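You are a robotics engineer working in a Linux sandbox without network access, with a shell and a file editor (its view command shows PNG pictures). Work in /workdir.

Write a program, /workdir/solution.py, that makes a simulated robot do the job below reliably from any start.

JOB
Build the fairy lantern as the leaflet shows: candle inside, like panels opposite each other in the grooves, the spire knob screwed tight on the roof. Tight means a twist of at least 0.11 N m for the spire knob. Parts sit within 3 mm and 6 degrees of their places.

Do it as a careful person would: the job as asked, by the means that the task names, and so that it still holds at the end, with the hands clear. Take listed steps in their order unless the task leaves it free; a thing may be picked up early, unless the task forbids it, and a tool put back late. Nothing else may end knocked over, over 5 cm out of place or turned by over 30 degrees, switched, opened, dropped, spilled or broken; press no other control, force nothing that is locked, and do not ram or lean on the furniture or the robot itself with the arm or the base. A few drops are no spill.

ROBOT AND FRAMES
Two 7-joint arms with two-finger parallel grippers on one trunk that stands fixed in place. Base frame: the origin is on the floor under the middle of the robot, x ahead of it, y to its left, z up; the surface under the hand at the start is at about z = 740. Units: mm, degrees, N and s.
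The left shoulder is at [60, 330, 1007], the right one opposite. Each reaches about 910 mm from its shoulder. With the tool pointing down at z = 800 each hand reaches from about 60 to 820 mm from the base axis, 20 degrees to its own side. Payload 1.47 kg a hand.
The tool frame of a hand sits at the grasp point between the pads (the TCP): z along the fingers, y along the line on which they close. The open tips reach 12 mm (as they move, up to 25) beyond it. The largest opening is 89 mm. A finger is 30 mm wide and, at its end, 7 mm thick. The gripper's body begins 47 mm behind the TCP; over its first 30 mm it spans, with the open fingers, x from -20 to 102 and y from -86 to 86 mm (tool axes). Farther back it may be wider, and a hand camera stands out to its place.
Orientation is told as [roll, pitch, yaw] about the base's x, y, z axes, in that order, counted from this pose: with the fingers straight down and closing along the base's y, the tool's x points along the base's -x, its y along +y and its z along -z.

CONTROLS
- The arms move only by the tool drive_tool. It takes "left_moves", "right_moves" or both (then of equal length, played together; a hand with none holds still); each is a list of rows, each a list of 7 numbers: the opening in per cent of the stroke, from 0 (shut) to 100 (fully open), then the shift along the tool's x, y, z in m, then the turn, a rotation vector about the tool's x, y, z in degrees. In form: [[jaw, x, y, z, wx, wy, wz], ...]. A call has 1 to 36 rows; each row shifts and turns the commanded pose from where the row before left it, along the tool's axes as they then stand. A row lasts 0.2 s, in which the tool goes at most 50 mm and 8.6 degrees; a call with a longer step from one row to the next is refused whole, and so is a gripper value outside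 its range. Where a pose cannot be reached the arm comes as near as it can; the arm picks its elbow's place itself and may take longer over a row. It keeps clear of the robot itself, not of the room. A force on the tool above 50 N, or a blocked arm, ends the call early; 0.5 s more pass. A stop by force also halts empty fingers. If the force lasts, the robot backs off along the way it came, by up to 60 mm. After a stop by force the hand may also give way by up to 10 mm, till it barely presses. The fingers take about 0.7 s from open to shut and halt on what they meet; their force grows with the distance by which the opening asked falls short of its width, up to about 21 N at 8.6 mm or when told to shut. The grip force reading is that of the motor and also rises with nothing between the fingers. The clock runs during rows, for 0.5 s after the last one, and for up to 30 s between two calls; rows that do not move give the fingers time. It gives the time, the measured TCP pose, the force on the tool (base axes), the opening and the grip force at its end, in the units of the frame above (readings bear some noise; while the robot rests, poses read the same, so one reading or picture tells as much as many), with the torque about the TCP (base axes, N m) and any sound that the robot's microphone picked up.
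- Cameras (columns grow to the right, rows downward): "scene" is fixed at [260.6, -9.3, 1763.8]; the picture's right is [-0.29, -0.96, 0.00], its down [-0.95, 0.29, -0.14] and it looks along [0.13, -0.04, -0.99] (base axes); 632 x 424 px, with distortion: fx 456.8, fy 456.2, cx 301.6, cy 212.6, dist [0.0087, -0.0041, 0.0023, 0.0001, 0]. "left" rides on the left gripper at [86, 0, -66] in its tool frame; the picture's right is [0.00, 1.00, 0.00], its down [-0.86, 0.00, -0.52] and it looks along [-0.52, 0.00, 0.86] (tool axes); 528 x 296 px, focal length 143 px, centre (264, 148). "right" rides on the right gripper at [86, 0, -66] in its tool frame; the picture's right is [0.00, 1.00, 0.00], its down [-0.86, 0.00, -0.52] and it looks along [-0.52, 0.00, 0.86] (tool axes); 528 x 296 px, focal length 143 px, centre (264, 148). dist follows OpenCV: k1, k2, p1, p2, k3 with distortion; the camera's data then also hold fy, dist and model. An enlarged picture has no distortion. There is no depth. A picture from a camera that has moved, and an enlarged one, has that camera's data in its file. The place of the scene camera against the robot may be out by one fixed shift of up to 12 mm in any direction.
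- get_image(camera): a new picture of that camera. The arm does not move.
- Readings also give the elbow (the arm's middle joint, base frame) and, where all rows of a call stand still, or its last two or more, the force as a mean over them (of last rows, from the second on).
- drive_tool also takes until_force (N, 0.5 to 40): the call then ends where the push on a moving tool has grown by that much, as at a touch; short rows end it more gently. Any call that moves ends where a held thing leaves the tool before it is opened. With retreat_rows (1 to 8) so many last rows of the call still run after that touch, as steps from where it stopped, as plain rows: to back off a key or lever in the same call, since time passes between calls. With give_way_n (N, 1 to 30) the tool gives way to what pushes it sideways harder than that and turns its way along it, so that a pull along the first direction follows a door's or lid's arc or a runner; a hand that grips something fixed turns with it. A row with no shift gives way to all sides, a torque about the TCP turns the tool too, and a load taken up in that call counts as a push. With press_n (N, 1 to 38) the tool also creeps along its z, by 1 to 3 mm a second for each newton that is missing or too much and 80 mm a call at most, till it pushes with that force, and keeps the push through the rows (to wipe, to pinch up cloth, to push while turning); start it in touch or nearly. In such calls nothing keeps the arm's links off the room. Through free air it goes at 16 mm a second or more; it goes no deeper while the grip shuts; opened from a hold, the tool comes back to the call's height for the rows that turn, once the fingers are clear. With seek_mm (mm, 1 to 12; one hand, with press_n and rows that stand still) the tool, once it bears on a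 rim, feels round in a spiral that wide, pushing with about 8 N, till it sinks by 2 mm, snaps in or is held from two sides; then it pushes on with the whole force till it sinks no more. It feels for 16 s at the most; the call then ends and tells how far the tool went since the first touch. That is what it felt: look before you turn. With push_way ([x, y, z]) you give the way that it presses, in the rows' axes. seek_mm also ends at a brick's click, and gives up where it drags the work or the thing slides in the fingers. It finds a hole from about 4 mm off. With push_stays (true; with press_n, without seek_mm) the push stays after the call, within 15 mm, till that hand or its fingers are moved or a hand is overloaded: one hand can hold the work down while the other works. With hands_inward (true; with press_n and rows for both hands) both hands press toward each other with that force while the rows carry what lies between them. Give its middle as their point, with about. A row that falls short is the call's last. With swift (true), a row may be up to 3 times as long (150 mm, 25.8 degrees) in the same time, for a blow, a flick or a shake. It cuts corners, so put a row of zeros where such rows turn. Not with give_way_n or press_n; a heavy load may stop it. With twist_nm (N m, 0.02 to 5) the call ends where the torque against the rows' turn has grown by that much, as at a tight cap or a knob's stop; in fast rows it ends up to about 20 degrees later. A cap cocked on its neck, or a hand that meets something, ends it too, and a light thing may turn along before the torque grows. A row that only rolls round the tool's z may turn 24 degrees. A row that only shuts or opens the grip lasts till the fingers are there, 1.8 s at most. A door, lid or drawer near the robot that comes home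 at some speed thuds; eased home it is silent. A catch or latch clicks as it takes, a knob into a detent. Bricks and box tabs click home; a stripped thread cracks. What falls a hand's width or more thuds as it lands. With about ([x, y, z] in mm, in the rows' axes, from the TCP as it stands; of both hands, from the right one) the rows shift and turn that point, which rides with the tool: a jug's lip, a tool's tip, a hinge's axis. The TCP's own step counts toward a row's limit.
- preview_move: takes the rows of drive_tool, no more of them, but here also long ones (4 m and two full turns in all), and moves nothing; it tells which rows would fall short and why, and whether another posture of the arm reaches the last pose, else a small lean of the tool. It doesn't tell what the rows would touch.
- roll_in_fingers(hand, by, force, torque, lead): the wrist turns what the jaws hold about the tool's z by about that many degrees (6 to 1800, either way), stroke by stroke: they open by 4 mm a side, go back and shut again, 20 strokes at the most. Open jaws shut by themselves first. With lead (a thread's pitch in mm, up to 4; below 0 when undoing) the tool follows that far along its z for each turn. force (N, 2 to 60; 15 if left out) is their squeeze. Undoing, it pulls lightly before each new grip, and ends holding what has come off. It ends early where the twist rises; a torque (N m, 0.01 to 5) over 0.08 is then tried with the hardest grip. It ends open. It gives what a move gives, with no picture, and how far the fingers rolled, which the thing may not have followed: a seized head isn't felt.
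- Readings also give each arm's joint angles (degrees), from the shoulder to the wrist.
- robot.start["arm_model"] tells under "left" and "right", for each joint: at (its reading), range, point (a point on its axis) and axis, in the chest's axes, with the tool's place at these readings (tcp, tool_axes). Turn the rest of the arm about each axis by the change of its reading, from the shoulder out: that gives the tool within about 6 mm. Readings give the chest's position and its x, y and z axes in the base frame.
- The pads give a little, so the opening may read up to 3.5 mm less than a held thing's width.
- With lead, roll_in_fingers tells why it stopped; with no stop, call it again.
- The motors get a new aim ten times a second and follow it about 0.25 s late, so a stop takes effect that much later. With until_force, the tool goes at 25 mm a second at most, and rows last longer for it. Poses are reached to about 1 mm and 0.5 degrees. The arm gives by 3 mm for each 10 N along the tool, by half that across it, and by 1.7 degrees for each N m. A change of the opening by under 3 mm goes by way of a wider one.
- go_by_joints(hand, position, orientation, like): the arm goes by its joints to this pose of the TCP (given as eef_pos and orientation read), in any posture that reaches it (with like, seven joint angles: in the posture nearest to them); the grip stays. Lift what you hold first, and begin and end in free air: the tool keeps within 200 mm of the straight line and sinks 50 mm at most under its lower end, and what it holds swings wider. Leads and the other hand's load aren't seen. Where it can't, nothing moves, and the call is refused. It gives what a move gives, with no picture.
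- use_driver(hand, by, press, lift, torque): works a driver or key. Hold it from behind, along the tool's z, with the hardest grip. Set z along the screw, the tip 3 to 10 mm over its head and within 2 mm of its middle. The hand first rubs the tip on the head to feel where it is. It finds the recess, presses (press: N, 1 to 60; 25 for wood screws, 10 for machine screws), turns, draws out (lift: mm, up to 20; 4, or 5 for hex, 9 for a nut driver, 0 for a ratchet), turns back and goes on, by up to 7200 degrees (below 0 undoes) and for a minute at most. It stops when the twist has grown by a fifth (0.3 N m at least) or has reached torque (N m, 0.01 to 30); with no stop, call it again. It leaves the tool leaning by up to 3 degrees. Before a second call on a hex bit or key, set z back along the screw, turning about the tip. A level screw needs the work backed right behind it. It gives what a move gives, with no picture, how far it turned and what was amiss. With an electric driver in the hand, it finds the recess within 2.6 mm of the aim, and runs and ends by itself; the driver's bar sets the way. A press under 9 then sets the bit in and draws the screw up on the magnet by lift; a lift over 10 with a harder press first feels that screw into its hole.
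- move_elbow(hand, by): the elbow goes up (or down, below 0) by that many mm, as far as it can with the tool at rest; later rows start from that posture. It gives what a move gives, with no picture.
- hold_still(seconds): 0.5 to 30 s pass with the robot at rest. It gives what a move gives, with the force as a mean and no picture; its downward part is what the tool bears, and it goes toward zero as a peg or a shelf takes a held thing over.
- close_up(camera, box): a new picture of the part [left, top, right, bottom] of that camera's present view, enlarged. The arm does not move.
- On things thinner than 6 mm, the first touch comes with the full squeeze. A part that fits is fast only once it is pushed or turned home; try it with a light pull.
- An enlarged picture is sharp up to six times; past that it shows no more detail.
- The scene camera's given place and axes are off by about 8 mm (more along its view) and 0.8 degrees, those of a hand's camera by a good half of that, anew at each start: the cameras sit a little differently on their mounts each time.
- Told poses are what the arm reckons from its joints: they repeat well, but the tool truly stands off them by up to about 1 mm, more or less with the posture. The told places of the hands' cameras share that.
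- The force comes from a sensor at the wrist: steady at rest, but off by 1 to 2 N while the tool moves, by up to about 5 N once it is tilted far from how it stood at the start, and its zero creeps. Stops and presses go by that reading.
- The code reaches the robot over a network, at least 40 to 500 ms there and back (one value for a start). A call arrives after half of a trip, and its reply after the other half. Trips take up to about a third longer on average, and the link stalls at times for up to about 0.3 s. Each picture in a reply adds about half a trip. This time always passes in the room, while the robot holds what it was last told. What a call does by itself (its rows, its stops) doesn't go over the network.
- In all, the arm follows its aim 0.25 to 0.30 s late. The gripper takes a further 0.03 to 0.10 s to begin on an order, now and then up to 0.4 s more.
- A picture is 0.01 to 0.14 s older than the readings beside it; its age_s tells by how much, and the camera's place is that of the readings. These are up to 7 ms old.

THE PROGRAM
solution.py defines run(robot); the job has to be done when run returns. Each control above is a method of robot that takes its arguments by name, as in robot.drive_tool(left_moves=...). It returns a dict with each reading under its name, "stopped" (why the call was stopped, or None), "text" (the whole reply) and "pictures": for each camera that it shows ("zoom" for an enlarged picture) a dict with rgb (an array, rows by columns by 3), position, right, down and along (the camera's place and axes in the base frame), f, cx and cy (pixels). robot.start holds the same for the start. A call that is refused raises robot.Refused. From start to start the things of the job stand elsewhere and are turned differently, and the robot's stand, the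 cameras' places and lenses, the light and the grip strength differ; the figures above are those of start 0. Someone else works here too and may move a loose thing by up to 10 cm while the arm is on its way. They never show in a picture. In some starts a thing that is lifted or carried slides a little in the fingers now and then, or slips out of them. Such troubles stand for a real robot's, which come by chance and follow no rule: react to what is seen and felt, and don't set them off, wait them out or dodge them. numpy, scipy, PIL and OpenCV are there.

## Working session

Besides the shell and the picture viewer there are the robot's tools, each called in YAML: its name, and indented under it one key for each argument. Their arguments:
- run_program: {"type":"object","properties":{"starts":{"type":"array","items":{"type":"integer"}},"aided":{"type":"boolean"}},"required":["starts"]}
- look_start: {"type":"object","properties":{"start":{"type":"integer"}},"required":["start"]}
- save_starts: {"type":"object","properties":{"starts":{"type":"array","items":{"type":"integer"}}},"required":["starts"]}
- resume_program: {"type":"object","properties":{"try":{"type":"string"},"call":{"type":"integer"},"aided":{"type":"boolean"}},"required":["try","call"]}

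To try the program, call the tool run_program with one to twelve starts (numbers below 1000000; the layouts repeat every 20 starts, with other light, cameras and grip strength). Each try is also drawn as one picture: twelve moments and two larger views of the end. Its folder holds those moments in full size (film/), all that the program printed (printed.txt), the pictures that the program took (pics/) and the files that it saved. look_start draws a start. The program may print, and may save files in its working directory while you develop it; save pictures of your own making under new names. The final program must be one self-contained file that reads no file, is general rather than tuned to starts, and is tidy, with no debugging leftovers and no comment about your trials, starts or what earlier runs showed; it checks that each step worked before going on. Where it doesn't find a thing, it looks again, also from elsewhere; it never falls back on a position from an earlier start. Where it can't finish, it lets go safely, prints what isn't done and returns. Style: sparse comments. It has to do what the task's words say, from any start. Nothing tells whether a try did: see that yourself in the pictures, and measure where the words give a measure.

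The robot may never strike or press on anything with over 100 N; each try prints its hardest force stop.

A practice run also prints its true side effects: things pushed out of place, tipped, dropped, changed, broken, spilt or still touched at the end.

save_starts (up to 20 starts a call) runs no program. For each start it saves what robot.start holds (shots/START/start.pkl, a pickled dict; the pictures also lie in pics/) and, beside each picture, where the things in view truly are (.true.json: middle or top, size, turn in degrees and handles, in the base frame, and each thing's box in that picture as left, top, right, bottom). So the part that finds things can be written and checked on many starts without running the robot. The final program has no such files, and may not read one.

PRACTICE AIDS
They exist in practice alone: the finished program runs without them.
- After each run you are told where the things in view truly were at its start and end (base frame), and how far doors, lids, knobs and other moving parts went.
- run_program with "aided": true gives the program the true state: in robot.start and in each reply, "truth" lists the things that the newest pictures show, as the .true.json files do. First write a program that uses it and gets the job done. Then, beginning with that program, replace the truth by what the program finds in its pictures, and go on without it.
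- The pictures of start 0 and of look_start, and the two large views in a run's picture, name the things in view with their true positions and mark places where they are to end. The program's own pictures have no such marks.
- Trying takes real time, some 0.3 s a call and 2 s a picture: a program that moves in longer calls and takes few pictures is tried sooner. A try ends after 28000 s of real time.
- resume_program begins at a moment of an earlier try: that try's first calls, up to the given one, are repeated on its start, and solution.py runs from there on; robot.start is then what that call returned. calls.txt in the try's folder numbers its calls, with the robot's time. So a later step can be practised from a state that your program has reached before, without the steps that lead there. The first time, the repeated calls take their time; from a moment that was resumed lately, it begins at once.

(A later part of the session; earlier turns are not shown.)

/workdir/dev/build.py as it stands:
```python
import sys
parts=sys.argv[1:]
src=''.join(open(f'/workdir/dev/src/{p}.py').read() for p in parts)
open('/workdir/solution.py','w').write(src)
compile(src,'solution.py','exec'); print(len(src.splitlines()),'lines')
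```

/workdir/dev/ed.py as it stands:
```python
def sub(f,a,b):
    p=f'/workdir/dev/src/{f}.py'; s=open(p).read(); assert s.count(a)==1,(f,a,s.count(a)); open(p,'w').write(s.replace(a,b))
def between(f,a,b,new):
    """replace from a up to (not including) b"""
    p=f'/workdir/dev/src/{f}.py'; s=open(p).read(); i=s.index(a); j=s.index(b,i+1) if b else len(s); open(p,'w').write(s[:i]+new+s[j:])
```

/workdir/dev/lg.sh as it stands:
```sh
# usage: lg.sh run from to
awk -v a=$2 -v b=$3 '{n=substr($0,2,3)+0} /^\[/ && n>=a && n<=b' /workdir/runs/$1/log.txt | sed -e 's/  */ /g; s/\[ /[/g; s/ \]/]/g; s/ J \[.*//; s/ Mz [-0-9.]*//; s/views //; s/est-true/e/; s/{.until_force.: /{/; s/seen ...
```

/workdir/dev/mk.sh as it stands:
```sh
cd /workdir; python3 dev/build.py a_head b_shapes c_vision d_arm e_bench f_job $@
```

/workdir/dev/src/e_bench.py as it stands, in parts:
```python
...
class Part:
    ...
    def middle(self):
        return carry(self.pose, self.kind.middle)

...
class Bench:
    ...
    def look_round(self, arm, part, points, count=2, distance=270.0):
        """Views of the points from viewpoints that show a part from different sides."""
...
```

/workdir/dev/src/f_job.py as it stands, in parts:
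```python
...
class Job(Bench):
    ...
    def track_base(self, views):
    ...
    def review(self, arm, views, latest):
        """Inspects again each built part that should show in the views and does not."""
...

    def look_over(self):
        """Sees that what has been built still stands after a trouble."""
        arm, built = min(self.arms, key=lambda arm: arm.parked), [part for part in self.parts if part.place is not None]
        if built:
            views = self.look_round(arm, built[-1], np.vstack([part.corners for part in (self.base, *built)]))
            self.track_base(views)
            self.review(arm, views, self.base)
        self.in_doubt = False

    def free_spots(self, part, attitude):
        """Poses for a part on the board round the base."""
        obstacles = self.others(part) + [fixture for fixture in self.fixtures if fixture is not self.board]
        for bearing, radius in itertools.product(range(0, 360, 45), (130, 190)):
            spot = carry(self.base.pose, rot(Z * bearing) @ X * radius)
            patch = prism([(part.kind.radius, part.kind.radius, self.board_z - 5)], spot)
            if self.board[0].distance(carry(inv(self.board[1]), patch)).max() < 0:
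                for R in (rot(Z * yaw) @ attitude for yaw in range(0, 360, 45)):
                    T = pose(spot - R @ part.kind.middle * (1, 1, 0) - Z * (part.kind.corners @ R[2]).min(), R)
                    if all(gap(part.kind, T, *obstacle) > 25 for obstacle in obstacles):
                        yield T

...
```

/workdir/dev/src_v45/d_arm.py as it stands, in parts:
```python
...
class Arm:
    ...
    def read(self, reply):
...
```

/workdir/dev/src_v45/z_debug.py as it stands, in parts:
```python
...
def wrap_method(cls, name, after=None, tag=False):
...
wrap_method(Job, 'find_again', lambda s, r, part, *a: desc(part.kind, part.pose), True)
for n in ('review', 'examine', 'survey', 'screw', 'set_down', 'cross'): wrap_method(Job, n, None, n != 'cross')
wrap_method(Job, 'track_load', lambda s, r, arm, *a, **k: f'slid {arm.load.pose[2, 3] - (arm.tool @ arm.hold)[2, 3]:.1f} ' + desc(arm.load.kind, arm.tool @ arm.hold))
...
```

```bash
cd /workdir; cat > /tmp/e.py <<'E'
exec(open('dev/ed.py').read())
between('f_job', '''    def look_over(self):''', '''    def free_spots(''', '''    def look_over(self):
        """Sees that what has been built still stands after a trouble."""
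        built = sorted((part for part in self.parts if part.place is not None), key=lambda part: -part.middle[2])
        if built:
            arm = min(self.arms, key=lambda arm: arm.parked)
            views = self.look_round(arm, built[0], np.vstack([part.corners for part in (self.base, *built)]))
            self.track_base(views)
            self.review(arm, views, self.base)
        self.in_doubt = False

''')
sub('z_debug', "for n in ('review', 'examine',", "wrap_method(Job, 'look_over', lambda s, r: 'ok')\nfor n in ('review', 'examine',")
E
python3 /tmp/e.py; sh dev/mk.sh z_debug; cp -r dev/src dev/src_v52; cat dev/summ.py
```

```text
1772 lines
import sys,re,glob
for d in sys.argv[1:]:
  for run in sorted(glob.glob(f'/workdir/runs/{d}*')):
    L=open(run+'/log.txt').read().split('\n'); print('==',run.split('/')[-1], open(run+'/printed.txt').read().strip().split('\n')[-2:][0][:100]); line=''
    for l in L:
        t=l[12:] if l.startswith('[') else l
        if re.match(r'(TROUBLE|STOP|REFUSED|MISSED|Traceback|find_again|NOTE|hand_over)',t) or 'Error' in l or ('SOUND' in t and 'thud' not in t): 
            if line: print('  ',line); line=''
            print('  ',re.sub(r' +',' ',l)[:190])
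        elif t.startswith('plan'):
            m=re.match(r'plan (.*) cost (\S+) (\w+) at .* pitch (-?\d+)',t); plan=f"{m[1][:4]}/{m[3][0]}{'/p'+m[4] if m[4]!='0' else ''}{'/c%.0f'%float(m[2]) if float(m[2])>40 else ''}"; n=0; slid=''
            if 'relay' in t and 'relay' not in line[-8:]: line+=f' {plan} relay'
        elif "until_force" in t and t.strip().startswith("drive"): n+=1
        elif "press_n" in t: plan+="+p"
        elif t.startswith('track_load') and float(t.split()[2])>2: slid+=f" sl{float(t.split()[2]):.0f}"
        elif t.startswith('put'):
            dz=float(t.split()[2]); line+=f" {plan}{' x%d'%n if n>1 else ''}{slid}{' dz%.0f'%dz if abs(dz)>1.5 else ''};"
    print('  ',line, L[-2][:12])
```

run_program:
  starts: [1208,1228,1203,1214,1202,1209,1213,1219,1206,1212,1215,1216]

```text
start 1208: the program ran to its end; ended at 926 s after 410 calls; force stops 0; side effects: none; picture: runs/052_start1208/film.png
truly, at the start (base frame, mm): electric candle middle [558.0, 73.0, 777.0], turned 99.0 degrees; grooved post middle [330.0, 195.0, 813.0], turned -90.0 degrees; grooved post middle [400.0, 195.0, 813.0], turned -90.0 degrees; grooved post middle [470.0, 195.0, 813.0], turned -90.0 degrees; grooved post middle [540.0, 195.0, 813.0], turned -90.0 degrees; moon panel middle [327.0, 297.0, 803.0], turned -90.0 degrees; star panel middle [397.0, 297.0, 803.0], turned -90.0 degrees; moon panel middle [537.0, 297.0, 803.0], turned -90.0 degrees; star panel middle [467.0, 297.0, 803.0], turned -90.0 degrees; lantern roof middle [348.0, -236.0, 785.0], turned 152.0 degrees; spire knob middle [576.0, -51.0, 770.0], turned 96.0 degrees; lantern base middle [445.0, 35.0, 761.0], turned -90.0 degrees; lantern project board middle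 [435.0, 35.0, 754.0], turned -90.0 degrees; lantern leaflet middle [714.0, -61.0, 873.0], turned -88.0 degrees; purple t-shirt middle [625.0, 544.0, 775.0], its own corners (two of the hem, then the upper outer ends) [[668.0, 544.0, 745.0], [625.0, 560.0, 745.0], [576.0, 624.0, 745.0], [635.0, 438.0, 747.0]], the middle of its top edge [574.0, 520.0, 745.0], 20% lying open; shirt basket middle [620.0, 540.0, 765.0], turned -90.0 degrees
truly, at the end (base frame, mm): electric candle middle [446.0, 35.0, 791.0], turned -112.0 degrees; grooved post middle [403.0, 79.0, 821.0], turned -91.0 degrees; grooved post middle [402.0, -7.0, 821.0], turned -1.0 degrees; grooved post middle [488.0, -8.0, 821.0], turned 90.0 degrees; grooved post middle [489.0, 78.0, 821.0], turned -91.0 degrees; moon panel middle [402.0, 36.0, 820.0], turned -91.0 degrees; star panel middle [445.0, -8.0, 820.0], turned -1.0 degrees; moon panel middle [489.0, 34.0, 820.0], turned 89.0 degrees; star panel middle [446.0, 78.0, 820.0], turned -1.0 degrees; lantern roof middle [445.0, 35.0, 905.0], turned 88.0 degrees; spire knob middle [445.0, 35.0, 950.0], turned 6.0 degrees; green t-shirt middle [616.0, -474.0, 775.0], its own corners (two of the hem, then the upper outer ends) [[572.0, -474.0, 745.0], [615.0, -490.0, 745.0], [664.0, -554.0, 745.0], [605.0, -368.0, 747.0]], the middle of its top edge [666.0, -449.0, 745.0], 20% lying open; shirt basket middle [620.0, -470.0, 765.0], turned -90.0 degrees; purple t-shirt middle [625.0, 544.0, 775.0], its own corners (two of the hem, then the upper outer ends) [[668.0, 544.0, 745.0], [625.0, 560.0, 745.0], [576.0, 624.0, 745.0], [635.0, 438.0, 747.0]], the middle of its top edge [574.0, 520.0, 745.0], 20% lying open; shirt basket middle [620.0, 540.0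, 765.0], turned -90.0 degrees
Trying again: a roof slipped out of the fingers.
The lantern is built.
t 926 calls 410 cpu 117

start 1228: the program ran to its end; ended at 865 s after 384 calls; force stops 0; side effects: none; picture: runs/052_start1228/film.png
truly, at the start (base frame, mm): electric candle middle [558.0, 73.0, 777.0], turned 99.0 degrees; grooved post middle [330.0, 195.0, 813.0], turned -90.0 degrees; grooved post middle [400.0, 195.0, 813.0], turned -90.0 degrees; grooved post middle [470.0, 195.0, 813.0], turned -90.0 degrees; grooved post middle [540.0, 195.0, 813.0], turned -90.0 degrees; moon panel middle [327.0, 297.0, 803.0], turned -90.0 degrees; star panel middle [397.0, 297.0, 803.0], turned -90.0 degrees; moon panel middle [537.0, 297.0, 803.0], turned -90.0 degrees; star panel middle [467.0, 297.0, 803.0], turned -90.0 degrees; lantern roof middle [348.0, -236.0, 785.0], turned 152.0 degrees; spire knob middle [576.0, -51.0, 770.0], turned 96.0 degrees; lantern base middle [445.0, 35.0, 761.0], turned -90.0 degrees; lantern project board middle [435.0, 35.0, 754.0], turned -90.0 degrees; lantern leaflet middle [714.0, -61.0, 873.0], turned -88.0 degrees; purple t-shirt middle [625.0, 544.0, 775.0], its own corners (two of the hem, then the upper outer ends) [[668.0, 544.0, 745.0], [625.0, 560.0, 745.0], [576.0, 624.0, 745.0], [635.0, 438.0, 747.0]], the middle of its top edge [574.0, 520.0, 745.0], 20% lying open; shirt basket middle [620.0, 540.0, 765.0], turned -90.0 degrees
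truly, at the end (base frame, mm): electric candle middle [446.0, 35.0, 791.0], turned -111.0 degrees; grooved post middle [403.0, 78.0, 821.0], turned -91.0 degrees; grooved post middle [402.0, -7.0, 821.0], turned -1.0 degrees; grooved post middle [488.0, -8.0, 821.0], turned 88.0 degrees; grooved post middle [489.0, 78.0, 821.0], turned -90.0 degrees; moon panel middle [402.0, 36.0, 820.0], turned -91.0 degrees; star panel middle [446.0, -8.0, 820.0], turned -1.0 degrees; moon panel middle [489.0, 35.0, 820.0], turned 90.0 degrees; star panel middle [446.0, 78.0, 820.0], turned -1.0 degrees; lantern roof middle [446.0, 35.0, 905.0], turned 89.0 degrees; spire knob middle [446.0, 35.0, 950.0], turned -3.0 degrees; green t-shirt middle [616.0, -474.0, 775.0], its own corners (two of the hem, then the upper outer ends) [[572.0, -474.0, 745.0], [615.0, -490.0, 745.0], [664.0, -554.0, 745.0], [605.0, -368.0, 747.0]], the middle of its top edge [666.0, -449.0, 745.0], 20% lying open; shirt basket middle [620.0, -470.0, 765.0], turned -90.0 degrees; purple t-shirt middle [625.0, 544.0, 775.0], its own corners (two of the hem, then the upper outer ends) [[668.0, 544.0, 745.0], [625.0, 560.0, 745.0], [576.0, 624.0, 745.0], [635.0, 438.0, 747.0]], the middle of its top edge [574.0, 520.0, 745.0], 20% lying open; shirt basket middle [620.0, 540.0, 765.0], turned -90.0 degrees
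The lantern is built.
t 865 calls 384 cpu 100

start 1203: the program ran to its end; ended at 790 s after 379 calls; force stops 0; side effects: none; picture: runs/052_start1203/film.png
truly, at the start (base frame, mm): electric candle middle [308.0, -177.0, 777.0], turned -80.0 degrees; grooved post middle [330.0, 95.0, 813.0], turned -90.0 degrees; grooved post middle [400.0, 95.0, 813.0], turned -90.0 degrees; grooved post middle [470.0, 95.0, 813.0], turned -90.0 degrees; grooved post middle [540.0, 95.0, 813.0], turned -90.0 degrees; moon panel middle [327.0, 197.0, 803.0], turned -90.0 degrees; star panel middle [397.0, 197.0, 803.0], turned -90.0 degrees; moon panel middle [537.0, 197.0, 803.0], turned -90.0 degrees; star panel middle [467.0, 197.0, 803.0], turned -90.0 degrees; lantern roof middle [460.0, -337.0, 785.0], turned 103.0 degrees; spire knob middle [258.0, -158.0, 759.0], turned 14.0 degrees; lantern base middle [445.0, -65.0, 761.0], turned -90.0 degrees; lantern project board middle [435.0, -65.0, 754.0], turned -90.0 degrees; purple t-shirt middle [625.0, 444.0, 775.0], its own corners (two of the hem, then the upper outer ends) [[668.0, 444.0, 745.0], [625.0, 460.0, 745.0], [576.0, 524.0, 745.0], [636.0, 338.0, 747.0]], the middle of its top edge [575.0, 419.0, 745.0], 20% lying open; shirt basket middle [620.0, 440.0, 765.0], turned -90.0 degrees; lantern leaflet middle [770.0, -100.0, 873.0], turned -84.0 degrees
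truly, at the end (base frame, mm): electric candle middle [446.0, -65.0, 791.0], turned 160.0 degrees; grooved post middle [403.0, -22.0, 821.0], turned -1.0 degrees; grooved post middle [489.0, -23.0, 821.0], turned -90.0 degrees; grooved post middle [402.0, -108.0, 821.0], turned -1.0 degrees; grooved post middle [488.0, -109.0, 821.0], turned 179.0 degrees; moon panel middle [488.0, -66.0, 820.0], turned -91.0 degrees; star panel middle [445.0, -108.0, 820.0], turned 179.0 degrees; moon panel middle [402.0, -64.0, 820.0], turned -91.0 degrees; star panel middle [446.0, -22.0, 820.0], turned -1.0 degrees; lantern roof middle [446.0, -65.0, 905.0], turned -92.0 degrees; spire knob middle [446.0, -65.0, 950.0], turned -63.0 degrees; green t-shirt middle [615.0, -574.0, 775.0], its own corners (two of the hem, then the upper outer ends) [[572.0, -574.0, 745.0], [615.0, -590.0, 745.0], [664.0, -654.0, 745.0], [604.0, -468.0, 747.0]], the middle of its top edge [665.0, -549.0, 745.0], 20% lying open; shirt basket middle [620.0, -570.0, 765.0], turned -90.0 degrees; purple t-shirt middle [625.0, 444.0, 775.0], its own corners (two of the hem, then the upper outer ends) [[668.0, 444.0, 745.0], [625.0, 460.0, 745.0], [576.0, 524.0, 745.0], [636.0, 338.0, 747.0]], the middle of its top edge [575.0, 419.0, 745.0], 20% lying open; shirt basket middle [620.0, 440.0, 765.0], turned -90.0 degrees
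The lantern is built.
t 790 calls 379 cpu 88

start 1214: the program ran to its end; ended at 834 s after 371 calls; force stops 0; side effects: none; picture: runs/052_start1214/film.png
truly, at the start (base frame, mm): electric candle middle [296.0, -220.0, 777.0], turned -30.0 degrees; grooved post middle [330.0, 45.0, 813.0], turned -90.0 degrees; grooved post middle [400.0, 45.0, 813.0], turned -90.0 degrees; grooved post middle [470.0, 45.0, 813.0], turned -90.0 degrees; grooved post middle [540.0, 45.0, 813.0], turned -90.0 degrees; moon panel middle [327.0, 147.0, 803.0], turned -90.0 degrees; star panel middle [397.0, 147.0, 803.0], turned -90.0 degrees; moon panel middle [537.0, 147.0, 803.0], turned -90.0 degrees; star panel middle [467.0, 147.0, 803.0], turned -90.0 degrees; lantern roof middle [457.0, -302.0, 785.0], turned 47.0 degrees; spire knob middle [292.0, -307.0, 770.0], turned 121.0 degrees; lantern base middle [445.0, -115.0, 761.0], turned -90.0 degrees; lantern project board middle [435.0, -115.0, 754.0], turned -90.0 degrees
truly, at the end (base frame, mm): electric candle middle [446.0, -115.0, 791.0], turned 179.0 degrees; grooved post middle [403.0, -71.0, 821.0], turned -91.0 degrees; grooved post middle [402.0, -157.0, 821.0], turned -2.0 degrees; grooved post middle [489.0, -72.0, 821.0], turned -91.0 degrees; grooved post middle [488.0, -158.0, 821.0], turned 179.0 degrees; moon panel middle [402.0, -114.0, 820.0], turned -91.0 degrees; star panel middle [447.0, -72.0, 820.0], turned -2.0 degrees; moon panel middle [488.0, -116.0, 820.0], turned -92.0 degrees; star panel middle [444.0, -158.0, 820.0], turned -1.0 degrees; lantern roof middle [445.0, -115.0, 905.0], turned 88.0 degrees; spire knob middle [445.0, -115.0, 950.0], turned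 -122.0 degrees; green t-shirt middle [616.0, -624.0, 775.0], its own corners (two of the hem, then the upper outer ends) [[572.0, -624.0, 745.0], [615.0, -640.0, 745.0], [664.0, -704.0, 745.0], [605.0, -518.0, 747.0]], the middle of its top edge [666.0, -599.0, 745.0], 20% lying open; shirt basket middle [620.0, -620.0, 765.0], turned -90.0 degrees; purple t-shirt middle [625.0, 394.0, 775.0], its own corners (two of the hem, then the upper outer ends) [[668.0, 394.0, 745.0], [625.0, 410.0, 745.0], [576.0, 474.0, 745.0], [636.0, 288.0, 747.0]], the middle of its top edge [574.0, 370.0, 745.0], 20% lying open
The lantern is built.
t 834 calls 371 cpu 100

start 1202: the program ran to its end; ended at 1045 s after 473 calls; force stops 0; side effects: none; picture: runs/052_start1202/film.png
truly, at the start (base frame, mm): electric candle middle [299.0, 29.0, 777.0], turned -106.0 degrees; grooved post middle [330.0, 95.0, 813.0], turned -90.0 degrees; grooved post middle [400.0, 95.0, 813.0], turned -90.0 degrees; grooved post middle [470.0, 95.0, 813.0], turned -90.0 degrees; grooved post middle [540.0, 95.0, 813.0], turned -90.0 degrees; moon panel middle [327.0, 197.0, 803.0], turned -90.0 degrees; star panel middle [397.0, 197.0, 803.0], turned -90.0 degrees; moon panel middle [537.0, 197.0, 803.0], turned -90.0 degrees; star panel middle [467.0, 197.0, 803.0], turned -90.0 degrees; lantern roof middle [472.0, -247.0, 785.0], turned 8.0 degrees; spire knob middle [362.0, -234.0, 770.0], turned 146.0 degrees; lantern base middle [445.0, -65.0, 761.0], turned -90.0 degrees; lantern project board middle [435.0, -65.0, 754.0], turned -90.0 degrees; lantern leaflet middle [766.0, -50.0, 873.0], turned -75.0 degrees; purple t-shirt middle [625.0, 444.0, 775.0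], its own corners (two of the hem, then the upper outer ends) [[668.0, 444.0, 745.0], [625.0, 460.0, 745.0], [576.0, 524.0, 745.0], [636.0, 338.0, 747.0]], the middle of its top edge [575.0, 419.0, 745.0], 20% lying open; shirt basket middle [620.0, 440.0, 765.0], turned -90.0 degrees
truly, at the end (base frame, mm): electric candle middle [445.0, -64.0, 791.0], turned -136.0 degrees; grooved post middle [403.0, -21.0, 821.0], turned -91.0 degrees; grooved post middle [402.0, -107.0, 821.0], turned -1.0 degrees; grooved post middle [489.0, -22.0, 821.0], turned -90.0 degrees; grooved post middle [488.0, -108.0, 821.0], turned 178.0 degrees; moon panel middle [402.0, -63.0, 820.0], turned 88.0 degrees; star panel middle [447.0, -22.0, 820.0], turned -1.0 degrees; moon panel middle [489.0, -65.0, 820.0], turned -91.0 degrees; star panel middle [445.0, -107.0, 820.0], turned -2.0 degrees; lantern roof middle [445.0, -64.0, 905.0], turned -2.0 degrees; spire knob middle [445.0, -64.0, 950.0], turned -89.0 degrees; green t-shirt middle [615.0, -574.0, 775.0], its own corners (two of the hem, then the upper outer ends) [[572.0, -574.0, 745.0], [615.0, -590.0, 745.0], [664.0, -654.0, 745.0], [604.0, -468.0, 747.0]], the middle of its top edge [665.0, -549.0, 745.0], 20% lying open; shirt basket middle [620.0, -570.0, 765.0], turned -90.0 degrees; purple t-shirt middle [625.0, 444.0, 775.0], its own corners (two of the hem, then the upper outer ends) [[668.0, 444.0, 745.0], [625.0, 460.0, 745.0], [576.0, 524.0, 745.0], [636.0, 338.0, 747.0]], the middle of its top edge [575.0, 419.0, 745.0], 20% lying open; shirt basket middle [620.0, 440.0, 765.0], turned -90.0 degrees
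Trying again: a spire knob slipped out of the fingers.
Trying again: a spire knob slipped out of the fingers.
Trying again: a spire knob is not where it was.
The lantern is built.
t 1045 calls 473 cpu 165

start 1209: the program ran to its end; ended at 1002 s after 382 calls; force stops 0; side effects: none; picture: runs/052_start1209/film.png
truly, at the start (base frame, mm): electric candle middle [579.0, -19.0, 777.0], turned -86.0 degrees; grooved post middle [330.0, 145.0, 813.0], turned -90.0 degrees; grooved post middle [400.0, 145.0, 813.0], turned -90.0 degrees; grooved post middle [470.0, 145.0, 813.0], turned -90.0 degrees; grooved post middle [540.0, 145.0, 813.0], turned -90.0 degrees; moon panel middle [327.0, 247.0, 803.0], turned -90.0 degrees; star panel middle [397.0, 247.0, 803.0], turned -90.0 degrees; moon panel middle [537.0, 247.0, 803.0], turned -90.0 degrees; star panel middle [467.0, 247.0, 803.0], turned -90.0 degrees; lantern roof middle [535.0, -227.0, 785.0], turned -172.0 degrees; spire knob middle [409.0, -294.0, 770.0], turned -180.0 degrees; lantern base middle [445.0, -15.0, 761.0], turned -90.0 degrees; lantern project board middle [435.0, -15.0, 754.0], turned -90.0 degrees; lantern leaflet middle [764.0, 93.0, 873.0], turned -98.0 degrees; purple t-shirt middle [625.0, 494.0, 775.0], its own corners (two of the hem, then the upper outer ends) [[668.0, 494.0, 745.0], [625.0, 510.0, 745.0], [576.0, 574.0, 745.0], [636.0, 388.0, 747.0]], the middle of its top edge [575.0, 469.0, 745.0], 20% lying open
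truly, at the end (base frame, mm): electric candle middle [445.0, -15.0, 791.0], turned -57.0 degrees; grooved post middle [403.0, 29.0, 821.0], turned -92.0 degrees; grooved post middle [402.0, -57.0, 821.0], turned 0.0 degrees; grooved post middle [489.0, 28.0, 821.0], turned -90.0 degrees; grooved post middle [488.0, -58.0, 821.0], turned 88.0 degrees; moon panel middle [402.0, -14.0, 820.0], turned -92.0 degrees; star panel middle [445.0, -58.0, 820.0], turned -1.0 degrees; moon panel middle [488.0, -16.0, 820.0], turned 89.0 degrees; star panel middle [446.0, 28.0, 820.0], turned -1.0 degrees; lantern roof middle [445.0, -15.0, 905.0], turned -2.0 degrees; spire knob middle [445.0, -15.0, 950.0], turned -82.0 degrees; green t-shirt middle [615.0, -524.0, 775.0], its own corners (two of the hem, then the upper outer ends) [[572.0, -524.0, 745.0], [615.0, -540.0, 745.0], [664.0, -604.0, 745.0], [604.0, -418.0, 747.0]], the middle of its top edge [665.0, -499.0, 745.0], 20% lying open; shirt basket middle [620.0, -520.0, 765.0], turned -90.0 degrees; purple t-shirt middle [625.0, 494.0, 775.0], its own corners (two of the hem, then the upper outer ends) [[668.0, 494.0, 745.0], [625.0, 510.0, 745.0], [576.0, 574.0, 745.0], [636.0, 388.0, 747.0]], the middle of its top edge [575.0, 469.0, 745.0], 20% lying open; shirt basket middle [620.0, 490.0, 765.0], turned -90.0 degrees
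The lantern is built.
t 1002 calls 382 cpu 93

start 1213: the program ran to its end; ended at 906 s after 389 calls; force stops 0; side effects: none; picture: runs/052_start1213/film.png
truly, at the start (base frame, mm): electric candle middle [303.0, 31.0, 766.0], turned 122.0 degrees; grooved post middle [380.0, 195.0, 813.0], turned -90.0 degrees; grooved post middle [450.0, 195.0, 813.0], turned -90.0 degrees; grooved post middle [520.0, 195.0, 813.0], turned -90.0 degrees; grooved post middle [590.0, 195.0, 813.0], turned -90.0 degrees; moon panel middle [377.0, 297.0, 803.0], turned -90.0 degrees; star panel middle [447.0, 297.0, 803.0], turned -90.0 degrees; moon panel middle [587.0, 297.0, 803.0], turned -90.0 degrees; star panel middle [517.0, 297.0, 803.0], turned -90.0 degrees; lantern roof middle [504.0, -165.0, 785.0], turned 140.0 degrees; spire knob middle [290.0, -165.0, 759.0], turned -99.0 degrees; lantern base middle [495.0, 35.0, 761.0], turned -90.0 degrees; lantern project board middle [485.0, 35.0, 754.0], turned -90.0 degrees; lantern leaflet middle [801.0, -73.0, 873.0], turned -92.0 degrees
truly, at the end (base frame, mm): electric candle middle [495.0, 35.0, 791.0], turned 32.0 degrees; grooved post middle [452.0, -7.0, 821.0], turned 90.0 degrees; grooved post middle [453.0, 79.0, 821.0], turned -91.0 degrees; grooved post middle [539.0, 78.0, 821.0], turned -90.0 degrees; grooved post middle [538.0, -8.0, 821.0], turned 89.0 degrees; moon panel middle [453.0, 36.0, 820.0], turned 89.0 degrees; star panel middle [497.0, 78.0, 820.0], turned -1.0 degrees; moon panel middle [539.0, 35.0, 820.0], turned -90.0 degrees; star panel middle [496.0, -8.0, 820.0], turned 0.0 degrees; lantern roof middle [496.0, 35.0, 905.0], turned 88.0 degrees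; spire knob middle [496.0, 35.0, 950.0], turned 14.0 degrees; green t-shirt middle [666.0, -474.0, 775.0], its own corners (two of the hem, then the upper outer ends) [[622.0, -474.0, 745.0], [665.0, -490.0, 745.0], [714.0, -554.0, 745.0], [655.0, -368.0, 747.0]], the middle of its top edge [716.0, -449.0, 745.0], 20% lying open; shirt basket middle [670.0, -470.0, 765.0], turned -90.0 degrees; purple t-shirt middle [675.0, 544.0, 775.0], its own corners (two of the hem, then the upper outer ends) [[718.0, 544.0, 745.0], [675.0, 560.0, 745.0], [626.0, 624.0, 745.0], [685.0, 438.0, 747.0]], the middle of its top edge [624.0, 520.0, 745.0], 20% lying open; shirt basket middle [670.0, 540.0, 765.0], turned -90.0 degrees
The lantern is built.
t 906 calls 389 cpu 97

start 1219: the program ran to its end; ended at 777 s after 375 calls; force stops 0; side effects: none; picture: runs/052_start1219/film.png
truly, at the start (base frame, mm): electric candle middle [381.0, 83.0, 777.0], turned 179.0 degrees; grooved post middle [380.0, 145.0, 813.0], turned -90.0 degrees; grooved post middle [450.0, 145.0, 813.0], turned -90.0 degrees; grooved post middle [520.0, 145.0, 813.0], turned -90.0 degrees; grooved post middle [590.0, 145.0, 813.0], turned -90.0 degrees; moon panel middle [377.0, 247.0, 803.0], turned -90.0 degrees; star panel middle [447.0, 247.0, 803.0], turned -90.0 degrees; moon panel middle [587.0, 247.0, 803.0], turned -90.0 degrees; star panel middle [517.0, 247.0, 803.0], turned -90.0 degrees; lantern roof middle [484.0, -274.0, 785.0], turned -7.0 degrees; spire knob middle [446.0, -145.0, 770.0], turned -179.0 degrees; lantern base middle [495.0, -15.0, 761.0], turned -90.0 degrees; lantern project board middle [485.0, -15.0, 754.0], turned -90.0 degrees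; purple t-shirt middle [675.0, 494.0, 775.0], its own corners (two of the hem, then the upper outer ends) [[718.0, 494.0, 745.0], [675.0, 510.0, 745.0], [626.0, 574.0, 745.0], [686.0, 388.0, 747.0]], the middle of its top edge [625.0, 469.0, 745.0], 20% lying open; shirt basket middle [670.0, 490.0, 765.0], turned -90.0 degrees
truly, at the end (base frame, mm): electric candle middle [495.0, -16.0, 791.0], turned -91.0 degrees; grooved post middle [453.0, 28.0, 821.0], turned -1.0 degrees; grooved post middle [539.0, 27.0, 821.0], turned -91.0 degrees; grooved post middle [538.0, -59.0, 821.0], turned 89.0 degrees; grooved post middle [452.0, -58.0, 821.0], turned -1.0 degrees; moon panel middle [538.0, -16.0, 820.0], turned -91.0 degrees; star panel middle [494.0, -58.0, 820.0], turned -1.0 degrees; moon panel middle [452.0, -14.0, 820.0], turned 89.0 degrees; star panel middle [496.0, 28.0, 820.0], turned -1.0 degrees; lantern roof middle [495.0, -15.0, 905.0], turned 179.0 degrees; spire knob middle [495.0, -15.0, 950.0], turned 95.0 degrees; green t-shirt middle [665.0, -524.0, 775.0], its own corners (two of the hem, then the upper outer ends) [[622.0, -524.0, 745.0], [665.0, -540.0, 745.0], [714.0, -604.0, 745.0], [654.0, -418.0, 747.0]], the middle of its top edge [715.0, -499.0, 745.0], 20% lying open; shirt basket middle [670.0, -520.0, 765.0], turned -90.0 degrees; purple t-shirt middle [675.0, 494.0, 775.0], its own corners (two of the hem, then the upper outer ends) [[718.0, 494.0, 745.0], [675.0, 510.0, 745.0], [626.0, 574.0, 745.0], [686.0, 388.0, 747.0]], the middle of its top edge [625.0, 469.0, 745.0], 20% lying open; shirt basket middle [670.0, 490.0, 765.0], turned -90.0 degrees
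The lantern is built.
t 777 calls 375 cpu 92

start 1206: the program ran to its end; ended at 932 s after 413 calls; force stops 0; side effects: none; picture: runs/052_start1206/film.png
truly, at the start (base frame, mm): electric candle middle [172.0, 216.0, 758.0], turned 83.0 degrees; grooved post middle [280.0, 245.0, 813.0], turned -90.0 degrees; grooved post middle [350.0, 245.0, 813.0], turned -90.0 degrees; grooved post middle [420.0, 245.0, 813.0], turned -90.0 degrees; grooved post middle [490.0, 245.0, 813.0], turned -90.0 degrees; moon panel middle [277.0, 347.0, 803.0], turned -90.0 degrees; star panel middle [347.0, 347.0, 803.0], turned -90.0 degrees; moon panel middle [487.0, 347.0, 803.0], turned -90.0 degrees; star panel middle [417.0, 347.0, 803.0], turned -90.0 degrees; lantern roof middle [471.0, -150.0, 785.0], turned 126.0 degrees; spire knob middle [206.0, 141.0, 762.0], turned -121.0 degrees; green t-shirt middle [565.0, -424.0, 775.0], its own corners (two of the hem, then the upper outer ends) [[522.0, -424.0, 745.0], [565.0, -440.0, 745.0], [614.0, -504.0, 745.0], [554.0, -318.0, 747.0]], the middle of its top edge [615.0, -399.0, 745.0], 20% lying open; shirt basket middle [570.0, -420.0, 765.0], turned -90.0 degrees; folded teal t-shirt middle [830.0, -380.0, 771.0], turned -89.0 degrees; folded teal t-shirt middle [840.0, -376.0, 750.0], turned -91.0 degrees; lantern leaflet middle [700.0, 10.0, 873.0], turned -82.0 degrees
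truly, at the end (base frame, mm): electric candle middle [395.0, 85.0, 791.0], turned 85.0 degrees; grooved post middle [353.0, 129.0, 821.0], turned -91.0 degrees; grooved post middle [352.0, 43.0, 821.0], turned -1.0 degrees; grooved post middle [438.0, 42.0, 821.0], turned 89.0 degrees; grooved post middle [439.0, 128.0, 821.0], turned -91.0 degrees; moon panel middle [439.0, 84.0, 820.0], turned -90.0 degrees; star panel middle [394.0, 42.0, 820.0], turned -1.0 degrees; moon panel middle [352.0, 86.0, 820.0], turned -92.0 degrees; star panel middle [396.0, 128.0, 820.0], turned -1.0 degrees; lantern roof middle [395.0, 86.0, 905.0], turned 88.0 degrees; spire knob middle [395.0, 86.0, 950.0], turned 64.0 degrees; green t-shirt middle [565.0, -424.0, 775.0], its own corners (two of the hem, then the upper outer ends) [[522.0, -424.0, 745.0], [565.0, -440.0, 745.0], [614.0, -504.0, 745.0], [554.0, -318.0, 747.0]], the middle of its top edge [615.0, -399.0, 745.0], 20% lying open; purple t-shirt middle [575.0, 594.0, 775.0], its own corners (two of the hem, then the upper outer ends) [[618.0, 594.0, 745.0], [575.0, 610.0, 745.0], [526.0, 674.0, 745.0], [586.0, 488.0, 747.0]], the middle of its top edge [525.0, 569.0, 745.0], 20% lying open; shirt basket middle [570.0, -420.0, 765.0], turned -90.0 degrees; shirt basket middle [570.0, 590.0, 765.0], turned -90.0 degrees; folded teal t-shirt middle [830.0, -380.0, 771.0], turned -89.0 degrees
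The lantern is built.
t 932 calls 413 cpu 103

start 1212: the program ran to its end; ended at 866 s after 411 calls; force stops 0; side effects: none; picture: runs/052_start1212/film.png
truly, at the start (base frame, mm): electric candle middle [327.0, 103.0, 758.0], turned -88.0 degrees; grooved post middle [430.0, 95.0, 813.0], turned -90.0 degrees; grooved post middle [500.0, 95.0, 813.0], turned -90.0 degrees; grooved post middle [570.0, 95.0, 813.0], turned -90.0 degrees; grooved post middle [640.0, 95.0, 813.0], turned -90.0 degrees; moon panel middle [427.0, 197.0, 803.0], turned -90.0 degrees; star panel middle [497.0, 197.0, 803.0], turned -90.0 degrees; moon panel middle [637.0, 197.0, 803.0], turned -90.0 degrees; star panel middle [567.0, 197.0, 803.0], turned -90.0 degrees; lantern roof middle [580.0, -340.0, 785.0], turned 175.0 degrees; spire knob middle [652.0, -152.0, 770.0], turned -128.0 degrees; lantern base middle [545.0, -65.0, 761.0], turned -90.0 degrees; lantern project board middle [535.0, -65.0, 754.0], turned -90.0 degrees; purple t-shirt middle [725.0, 444.0, 775.0], its own corners (two of the hem, then the upper outer ends) [[768.0, 444.0, 745.0], [725.0, 460.0, 745.0], [676.0, 524.0, 745.0], [736.0, 338.0, 747.0]], the middle of its top edge [674.0, 420.0, 745.0], 20% lying open
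truly, at the end (base frame, mm): electric candle middle [546.0, -64.0, 791.0], turned 146.0 degrees; grooved post middle [503.0, -21.0, 821.0], turned -1.0 degrees; grooved post middle [589.0, -22.0, 821.0], turned -91.0 degrees; grooved post middle [502.0, -107.0, 821.0], turned -1.0 degrees; grooved post middle [588.0, -108.0, 821.0], turned 90.0 degrees; moon panel middle [588.0, -66.0, 820.0], turned -92.0 degrees; star panel middle [546.0, -22.0, 820.0], turned -2.0 degrees; moon panel middle [502.0, -64.0, 820.0], turned -92.0 degrees; star panel middle [544.0, -108.0, 820.0], turned -2.0 degrees; lantern roof middle [545.0, -65.0, 905.0], turned -2.0 degrees; spire knob middle [545.0, -65.0, 950.0], turned 19.0 degrees; green t-shirt middle [716.0, -574.0, 775.0], its own corners (two of the hem, then the upper outer ends) [[672.0, -574.0, 745.0], [715.0, -590.0, 745.0], [764.0, -654.0, 745.0], [705.0, -468.0, 747.0]], the middle of its top edge [766.0, -549.0, 745.0], 20% lying open; shirt basket middle [720.0, -570.0, 765.0], turned -90.0 degrees
The lantern is built.
t 866 calls 411 cpu 112

start 1215: the program ran to its end; ended at 919 s after 385 calls; force stops 0; side effects: none; picture: runs/052_start1215/film.png
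truly, at the start (base frame, mm): electric candle middle [250.0, 37.0, 771.0], turned -63.0 degrees; grooved post middle [330.0, 145.0, 813.0], turned -90.0 degrees; grooved post middle [400.0, 145.0, 813.0], turned -90.0 degrees; grooved post middle [470.0, 145.0, 813.0], turned -90.0 degrees; grooved post middle [540.0, 145.0, 813.0], turned -90.0 degrees; moon panel middle [327.0, 247.0, 803.0], turned -90.0 degrees; star panel middle [397.0, 247.0, 803.0], turned -90.0 degrees; moon panel middle [537.0, 247.0, 803.0], turned -90.0 degrees; star panel middle [467.0, 247.0, 803.0], turned -90.0 degrees; lantern roof middle [552.0, -167.0, 785.0], turned 89.0 degrees; spire knob middle [463.0, -269.0, 770.0], turned 156.0 degrees; lantern base middle [445.0, -15.0, 761.0], turned -90.0 degrees; lantern project board middle [435.0, -15.0, 754.0], turned -90.0 degrees; lantern leaflet middle [752.0, 29.0, 873.0], turned -83.0 degrees
truly, at the end (base frame, mm): electric candle middle [446.0, -15.0, 791.0], turned -146.0 degrees; grooved post middle [403.0, 29.0, 821.0], turned -1.0 degrees; grooved post middle [489.0, 28.0, 821.0], turned -91.0 degrees; grooved post middle [402.0, -57.0, 821.0], turned -1.0 degrees; grooved post middle [488.0, -58.0, 821.0], turned 89.0 degrees; moon panel middle [489.0, -16.0, 820.0], turned -91.0 degrees; star panel middle [446.0, 28.0, 820.0], turned -1.0 degrees; moon panel middle [402.0, -14.0, 820.0], turned -91.0 degrees; star panel middle [444.0, -58.0, 820.0], turned -1.0 degrees; lantern roof middle [445.0, -15.0, 905.0], turned -92.0 degrees; spire knob middle [445.0, -15.0, 950.0], turned -107.0 degrees; green t-shirt middle [615.0, -524.0, 775.0], its own corners (two of the hem, then the upper outer ends) [[572.0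, -524.0, 745.0], [615.0, -540.0, 745.0], [664.0, -604.0, 745.0], [604.0, -418.0, 747.0]], the middle of its top edge [665.0, -499.0, 745.0], 20% lying open; shirt basket middle [620.0, -520.0, 765.0], turned -90.0 degrees; purple t-shirt middle [625.0, 494.0, 775.0], its own corners (two of the hem, then the upper outer ends) [[668.0, 494.0, 745.0], [625.0, 510.0, 745.0], [576.0, 574.0, 745.0], [636.0, 388.0, 747.0]], the middle of its top edge [575.0, 469.0, 745.0], 20% lying open; shirt basket middle [620.0, 490.0, 765.0], turned -90.0 degrees
The lantern is built.
t 919 calls 385 cpu 96

start 1216: the program ran to its end; ended at 898 s after 416 calls; force stops 0; side effects: none; picture: runs/052_start1216/film.png
truly, at the start (base frame, mm): electric candle middle [327.0, -96.0, 758.0], turned -87.0 degrees; grooved post middle [430.0, 45.0, 813.0], turned -90.0 degrees; grooved post middle [500.0, 45.0, 813.0], turned -90.0 degrees; grooved post middle [570.0, 45.0, 813.0], turned -90.0 degrees; grooved post middle [640.0, 45.0, 813.0], turned -90.0 degrees; moon panel middle [427.0, 147.0, 803.0], turned -90.0 degrees; star panel middle [497.0, 147.0, 803.0], turned -90.0 degrees; moon panel middle [637.0, 147.0, 803.0], turned -90.0 degrees; star panel middle [567.0, 147.0, 803.0], turned -90.0 degrees; lantern roof middle [621.0, -359.0, 785.0], turned -116.0 degrees; spire knob middle [356.0, -260.0, 762.0], turned -95.0 degrees; lantern base middle [545.0, -115.0, 761.0], turned -90.0 degrees; lantern project board middle [535.0, -115.0, 754.0], turned -90.0 degrees; lantern leaflet middle [838.0, -204.0, 873.0], turned -96.0 degrees
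truly, at the end (base frame, mm): electric candle middle [545.0, -115.0, 791.0], turned 94.0 degrees; grooved post middle [588.0, -159.0, 821.0], turned 89.0 degrees; grooved post middle [503.0, -72.0, 821.0], turned -1.0 degrees; grooved post middle [589.0, -73.0, 821.0], turned -91.0 degrees; grooved post middle [502.0, -158.0, 821.0], turned -1.0 degrees; moon panel middle [588.0, -116.0, 820.0], turned -91.0 degrees; star panel middle [546.0, -72.0, 820.0], turned -1.0 degrees; moon panel middle [502.0, -114.0, 820.0], turned -91.0 degrees; star panel middle [545.0, -158.0, 820.0], turned -1.0 degrees; lantern roof middle [545.0, -115.0, 905.0], turned 88.0 degrees; spire knob middle [545.0, -115.0, 950.0], turned 37.0 degrees; green t-shirt middle [716.0, -624.0, 775.0], its own corners (two of the hem, then the upper outer ends) [[672.0, -624.0, 745.0], [715.0, -640.0, 745.0], [764.0, -704.0, 745.0], [705.0, -518.0, 747.0]], the middle of its top edge [766.0, -599.0, 745.0], 20% lying open; shirt basket middle [720.0, -620.0, 765.0], turned -90.0 degrees
The lantern is built.
t 898 calls 416 cpu 109
```

```bash
cd /workdir; python3 dev/summ.py 052_ | cut -c1-260
```

```text
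== 052_start1202 The lantern is built.
    cand/l; post/l sl3; post/l; post/l+p; post/l+p dz2; moon/l sl3; moon/r; star/l; star/l; roof/r;
   [301 590] STOP drive_tool stopped in row 16 (right hand): the held thing left the tool; the commanded pose is now the measured one
   [301 590] TROUBLE in cross : a spire knob slipped out of the fingers
   [313 607] find_again [ 406.7 -210.5 760. ] lean 115.6 yaw 64.5 cpu 11.4
    spir/r/p90/c220 relay
   [328 655] STOP drive_tool stopped in row 24 (right hand): the held thing left the tool; the commanded pose is now the measured one
   [328 655] TROUBLE in cross : a spire knob slipped out of the fingers
   [338 670] find_again [ 334.9 -268.7 760.8] lean 114.4 yaw 161.8 cpu 16.3
    spir/r/p-90/c328 relay
   [370 773] TROUBLE in fetch : a spire knob is not where it was
   [378 785] find_again [ 463. -320.2 770.4] lean 0.9 yaw 0.0 cpu 9.7
    spir/r/c83 dz6; [472  1038] 
== 052_start1203 The lantern is built.
    cand/l; post/l; post/l; post/l; post/l+p; moon/l; moon/r; star/l; star/l; roof/r; spir/l/c45 dz7; [377   782] 
== 052_start1206 The lantern is built.
    cand/l/p110/c292 relay cand/l; post/l+p; post/l; post/l+p; post/r+p; moon/l; moon/l/p30/c68; star/l; star/l; roof/r;
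   [329 685] MISSED [163.2 133.6 825.8] yaw -172 right tcp [221.5 168.4 993.3] yaw -147 tip [ 1.8 -11. ] w 47.6 F [-1.4 -0.2 0.3] Mz -0.01 J [ 58 6 19 107 -14 64 50]
    spir/r/c54 dz6; [412   924] 
== 052_start1208 The lantern is built.
    cand/l; post/l+p; post/l+p; post/l+p x2 sl9 dz-2; post/l; moon/l; moon/l; star/l; star/l sl6;
   [290 592] TROUBLE in fetch : a roof slipped out of the fingers
   [297 602] find_again [ 349.1 -236. 784.8] lean 0.2 yaw -117.8 cpu 19.4
    roof/r; spir/l dz5; [409   918] 
== 052_start1209 The lantern is built.
    cand/l; post/l; post/l+p; post/l+p sl3; post/l+p; moon/l; moon/r; star/l; star/l; roof/r; spir/r dz6; [380   994] 
== 052_start1212 The lantern is built.
    cand/r/p-30/c64; post/l; post/l; post/l; post/l+p; moon/l; moon/l; star/l; star/l; roof/r; spir/r/p30/c105 relay spir/r dz7; [409   859] 
== 052_start1213 The lantern is built.
    cand/l; post/l; post/l; post/l+p; post/l+p; moon/l; moon/l; star/l; star/l; roof/l; spir/l dz6; [388   898] 
== 052_start1214 The lantern is built.
    cand/l; post/l; post/l+p; post/l+p; post/l+p; moon/l; moon/l; star/l; star/l; roof/r; spir/r/c70 dz7; [370   827] 
== 052_start1215 The lantern is built.
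    cand/r; post/l; post/l; post/l; post/l+p; moon/l; moon/r; star/l; star/l; roof/r; spir/r dz7; [383   912] 
== 052_start1216 The lantern is built.
    cand/l/p70/c64; post/r; post/l; post/l+p; post/l+p; moon/r; moon/l; star/r; star/l; roof/r; spir/r/p-30/c116 relay spir/r dz7; [415   891] 
== 052_start1219 The lantern is built.
    cand/l/p-15; post/l; post/l; post/l+p; post/l+p sl3 dz-2; moon/l; moon/l; star/l; star/l; roof/r; spir/r/c41 dz7; [373   770] 
== 052_start1228 The lantern is built.
    cand/l; post/l+p sl3; post/l+p; post/l+p; post/l+p; moon/l; moon/l; star/l; star/l; roof/r/p-15; spir/l dz7; [383   857] 
```

```bash
cd /workdir; grep -h "plan moon" runs/041_start1006/log.txt runs/046_start1126/log.txt runs/052_start1206/log.txt | cut -c1-150; sh dev/lg.sh 052_start1206 205 240 190 | head -40
```

```text
[209   417] plan moon panel cost 9.3 left at [486.8 346.4 802.6] pitch 0 w 3 -> [-42.5   0.   20. ] 
[216   433] plan moon panel cost 9.4 left at [486.9 346.8 803.8] pitch 0 w 3 -> [-42.5   0.   20. ] 
[234   469] plan moon panel cost 53.4 left at [276.9 346.8 802.6] pitch 30 w 3 -> [42.5  0.  20. ] 
[239   481] plan moon panel cost 56.1 left at [276.7 346.8 803.3] pitch 30 w 3 -> [42.5  0.  20. ] 
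[197   378] plan moon panel cost 9.5 left at [487.1 345.3 802.7] pitch 0 w 3 -> [-42.5   0.   20. ] 
[203   394] plan moon panel cost 9.3 left at [487.4 346.5 803.2] pitch 0 w 3 -> [-42.5   0.   20. ] 
[219   428] plan moon panel cost 52.1 left at [277.7 346.6 803.6] pitch 30 w 3 -> [42.5  0.  20. ] 
[224   439] plan moon panel cost 54.8 left at [277.3 346.7 803.6] pitch 30 w 3 -> [42.5  0.  20. ] 
[196   407] plan moon panel cost 11.4 left at [486.5 347.4 802.8] pitch 0 w 3 -> [-42.5   0.   20. ] 
[202   423] plan moon panel cost 11.2 left at [486.5 348.1 803.3] pitch 0 w 3 -> [-42.5   0.   20. ] 
[222   462] plan moon panel cost 62.7 left at [276.9 348.4 803.6] pitch 15 w 3 -> [42.5  0.  20. ] 
[227   474] plan moon panel cost 68.5 left at [276.9 347.9 803.4] pitch 30 w 3 -> [42.5  0.  20. ] 
[207 433] seize left tcp [484.4 348.6 835.9] yaw 90 tip [0.1 -3.9] w 3.2 F [0.2 0.1 -0.3]
[210 440] track_load slid -0.0 [351.5 84.9 972.8] lean 0.1 yaw -0.2 
[212 442] track_load slid -0.0 [352.4 84 944] lean 0.4 yaw -0.1 
[212 442] fit base [59] sc 0.76 [77] moved [0.1 1.6 0.1 0 -0 -0] [395.1 85.9 761.1] lean 0.0 yaw -0.1 
[214 451] drive 30 {6.0} STOPPED left tcp [352.9 86.4 852.8] yaw 90 tip [-0.4 -0.2] w 3.2 F [-0.5 0.9 1]
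[214 451] put dz -0.5 left tcp [352.9 86.4 852.8] yaw 90 tip [-0.4 -0.2] w 3.2 F [-0.5 0.9 1]
[222 462] fit base [60, 61] sc 0.79 [77 82] moved [0.3 -0.5 0.6 0 -0 0] [395.4 85.4 761.6] lean 0.0 yaw -0.0 
[222 462] fit moon [60, 61] sc 0.80 [72 86] moved [-0 -0 -0 0.1 0.4 -0.1] [352.9 85.4 821.1] lean 0.4 yaw -0.1 
[222 462] fit moon [60, 61] sc 0.80 [73 87] moved [-0 -0.1 -0.3 1.1 0.4 -0.1] [352.9 85.4 820.8] lean 1.1 yaw -0.1 
[222 462] inspect ok 
[222 462] plan moon cost 62.7 left at [276.9 348.4 803.6] pitch 15 w 3 -> [42.5 0 20] 
[227 474] fit moon [62, 63] sc 0.87 [89 89] moved [-0 -0.5 -0.1 -0 -1.5 0.1] [276.9 347.9 803.4] lean 4.0 yaw -0.2 
[227 474] plan moon cost 68.5 left at [276.9 347.9 803.4] pitch 30 w 3 -> [42.5 0 20] 
[230 480] fit moon [62, 63, 64] sc 0.88 [88 89 88] moved [-0.2 0 -1 -0 -0.6 0] [276.7 347.9 802.5] lean 4.6 yaw -0.1 
[233 486] seize left tcp [273.9 352.4 833.8] yaw 89 tip [-29.9 -4.2] w 3.2 F [-1 0 -0.1]
[236 494] track_load slid 0.0 [438 85.5 973.2] lean 0.2 yaw -0.2 
[238 496] track_load slid 0.0 [437.6 85.6 945.7] lean 0.1 yaw -0.2 
[238 496] fit base [66] sc 0.80 [81] moved [-0.1 0.9 0.1 0 -0 0] [395.3 86.3 761.1] lean 0.0 yaw 0.0 
[240 504] drive 30 {6.0} STOPPED left tcp [438.4 91.4 851.3] yaw 90 tip [-30 0.3] w 3.2 F [-1.1 0.1 1]
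[240 504] put dz -0.7 left tcp [438.4 91.4 851.3] yaw 90 tip [-30 0.3] w 3.2 F [-1.1 0.1 1]
```

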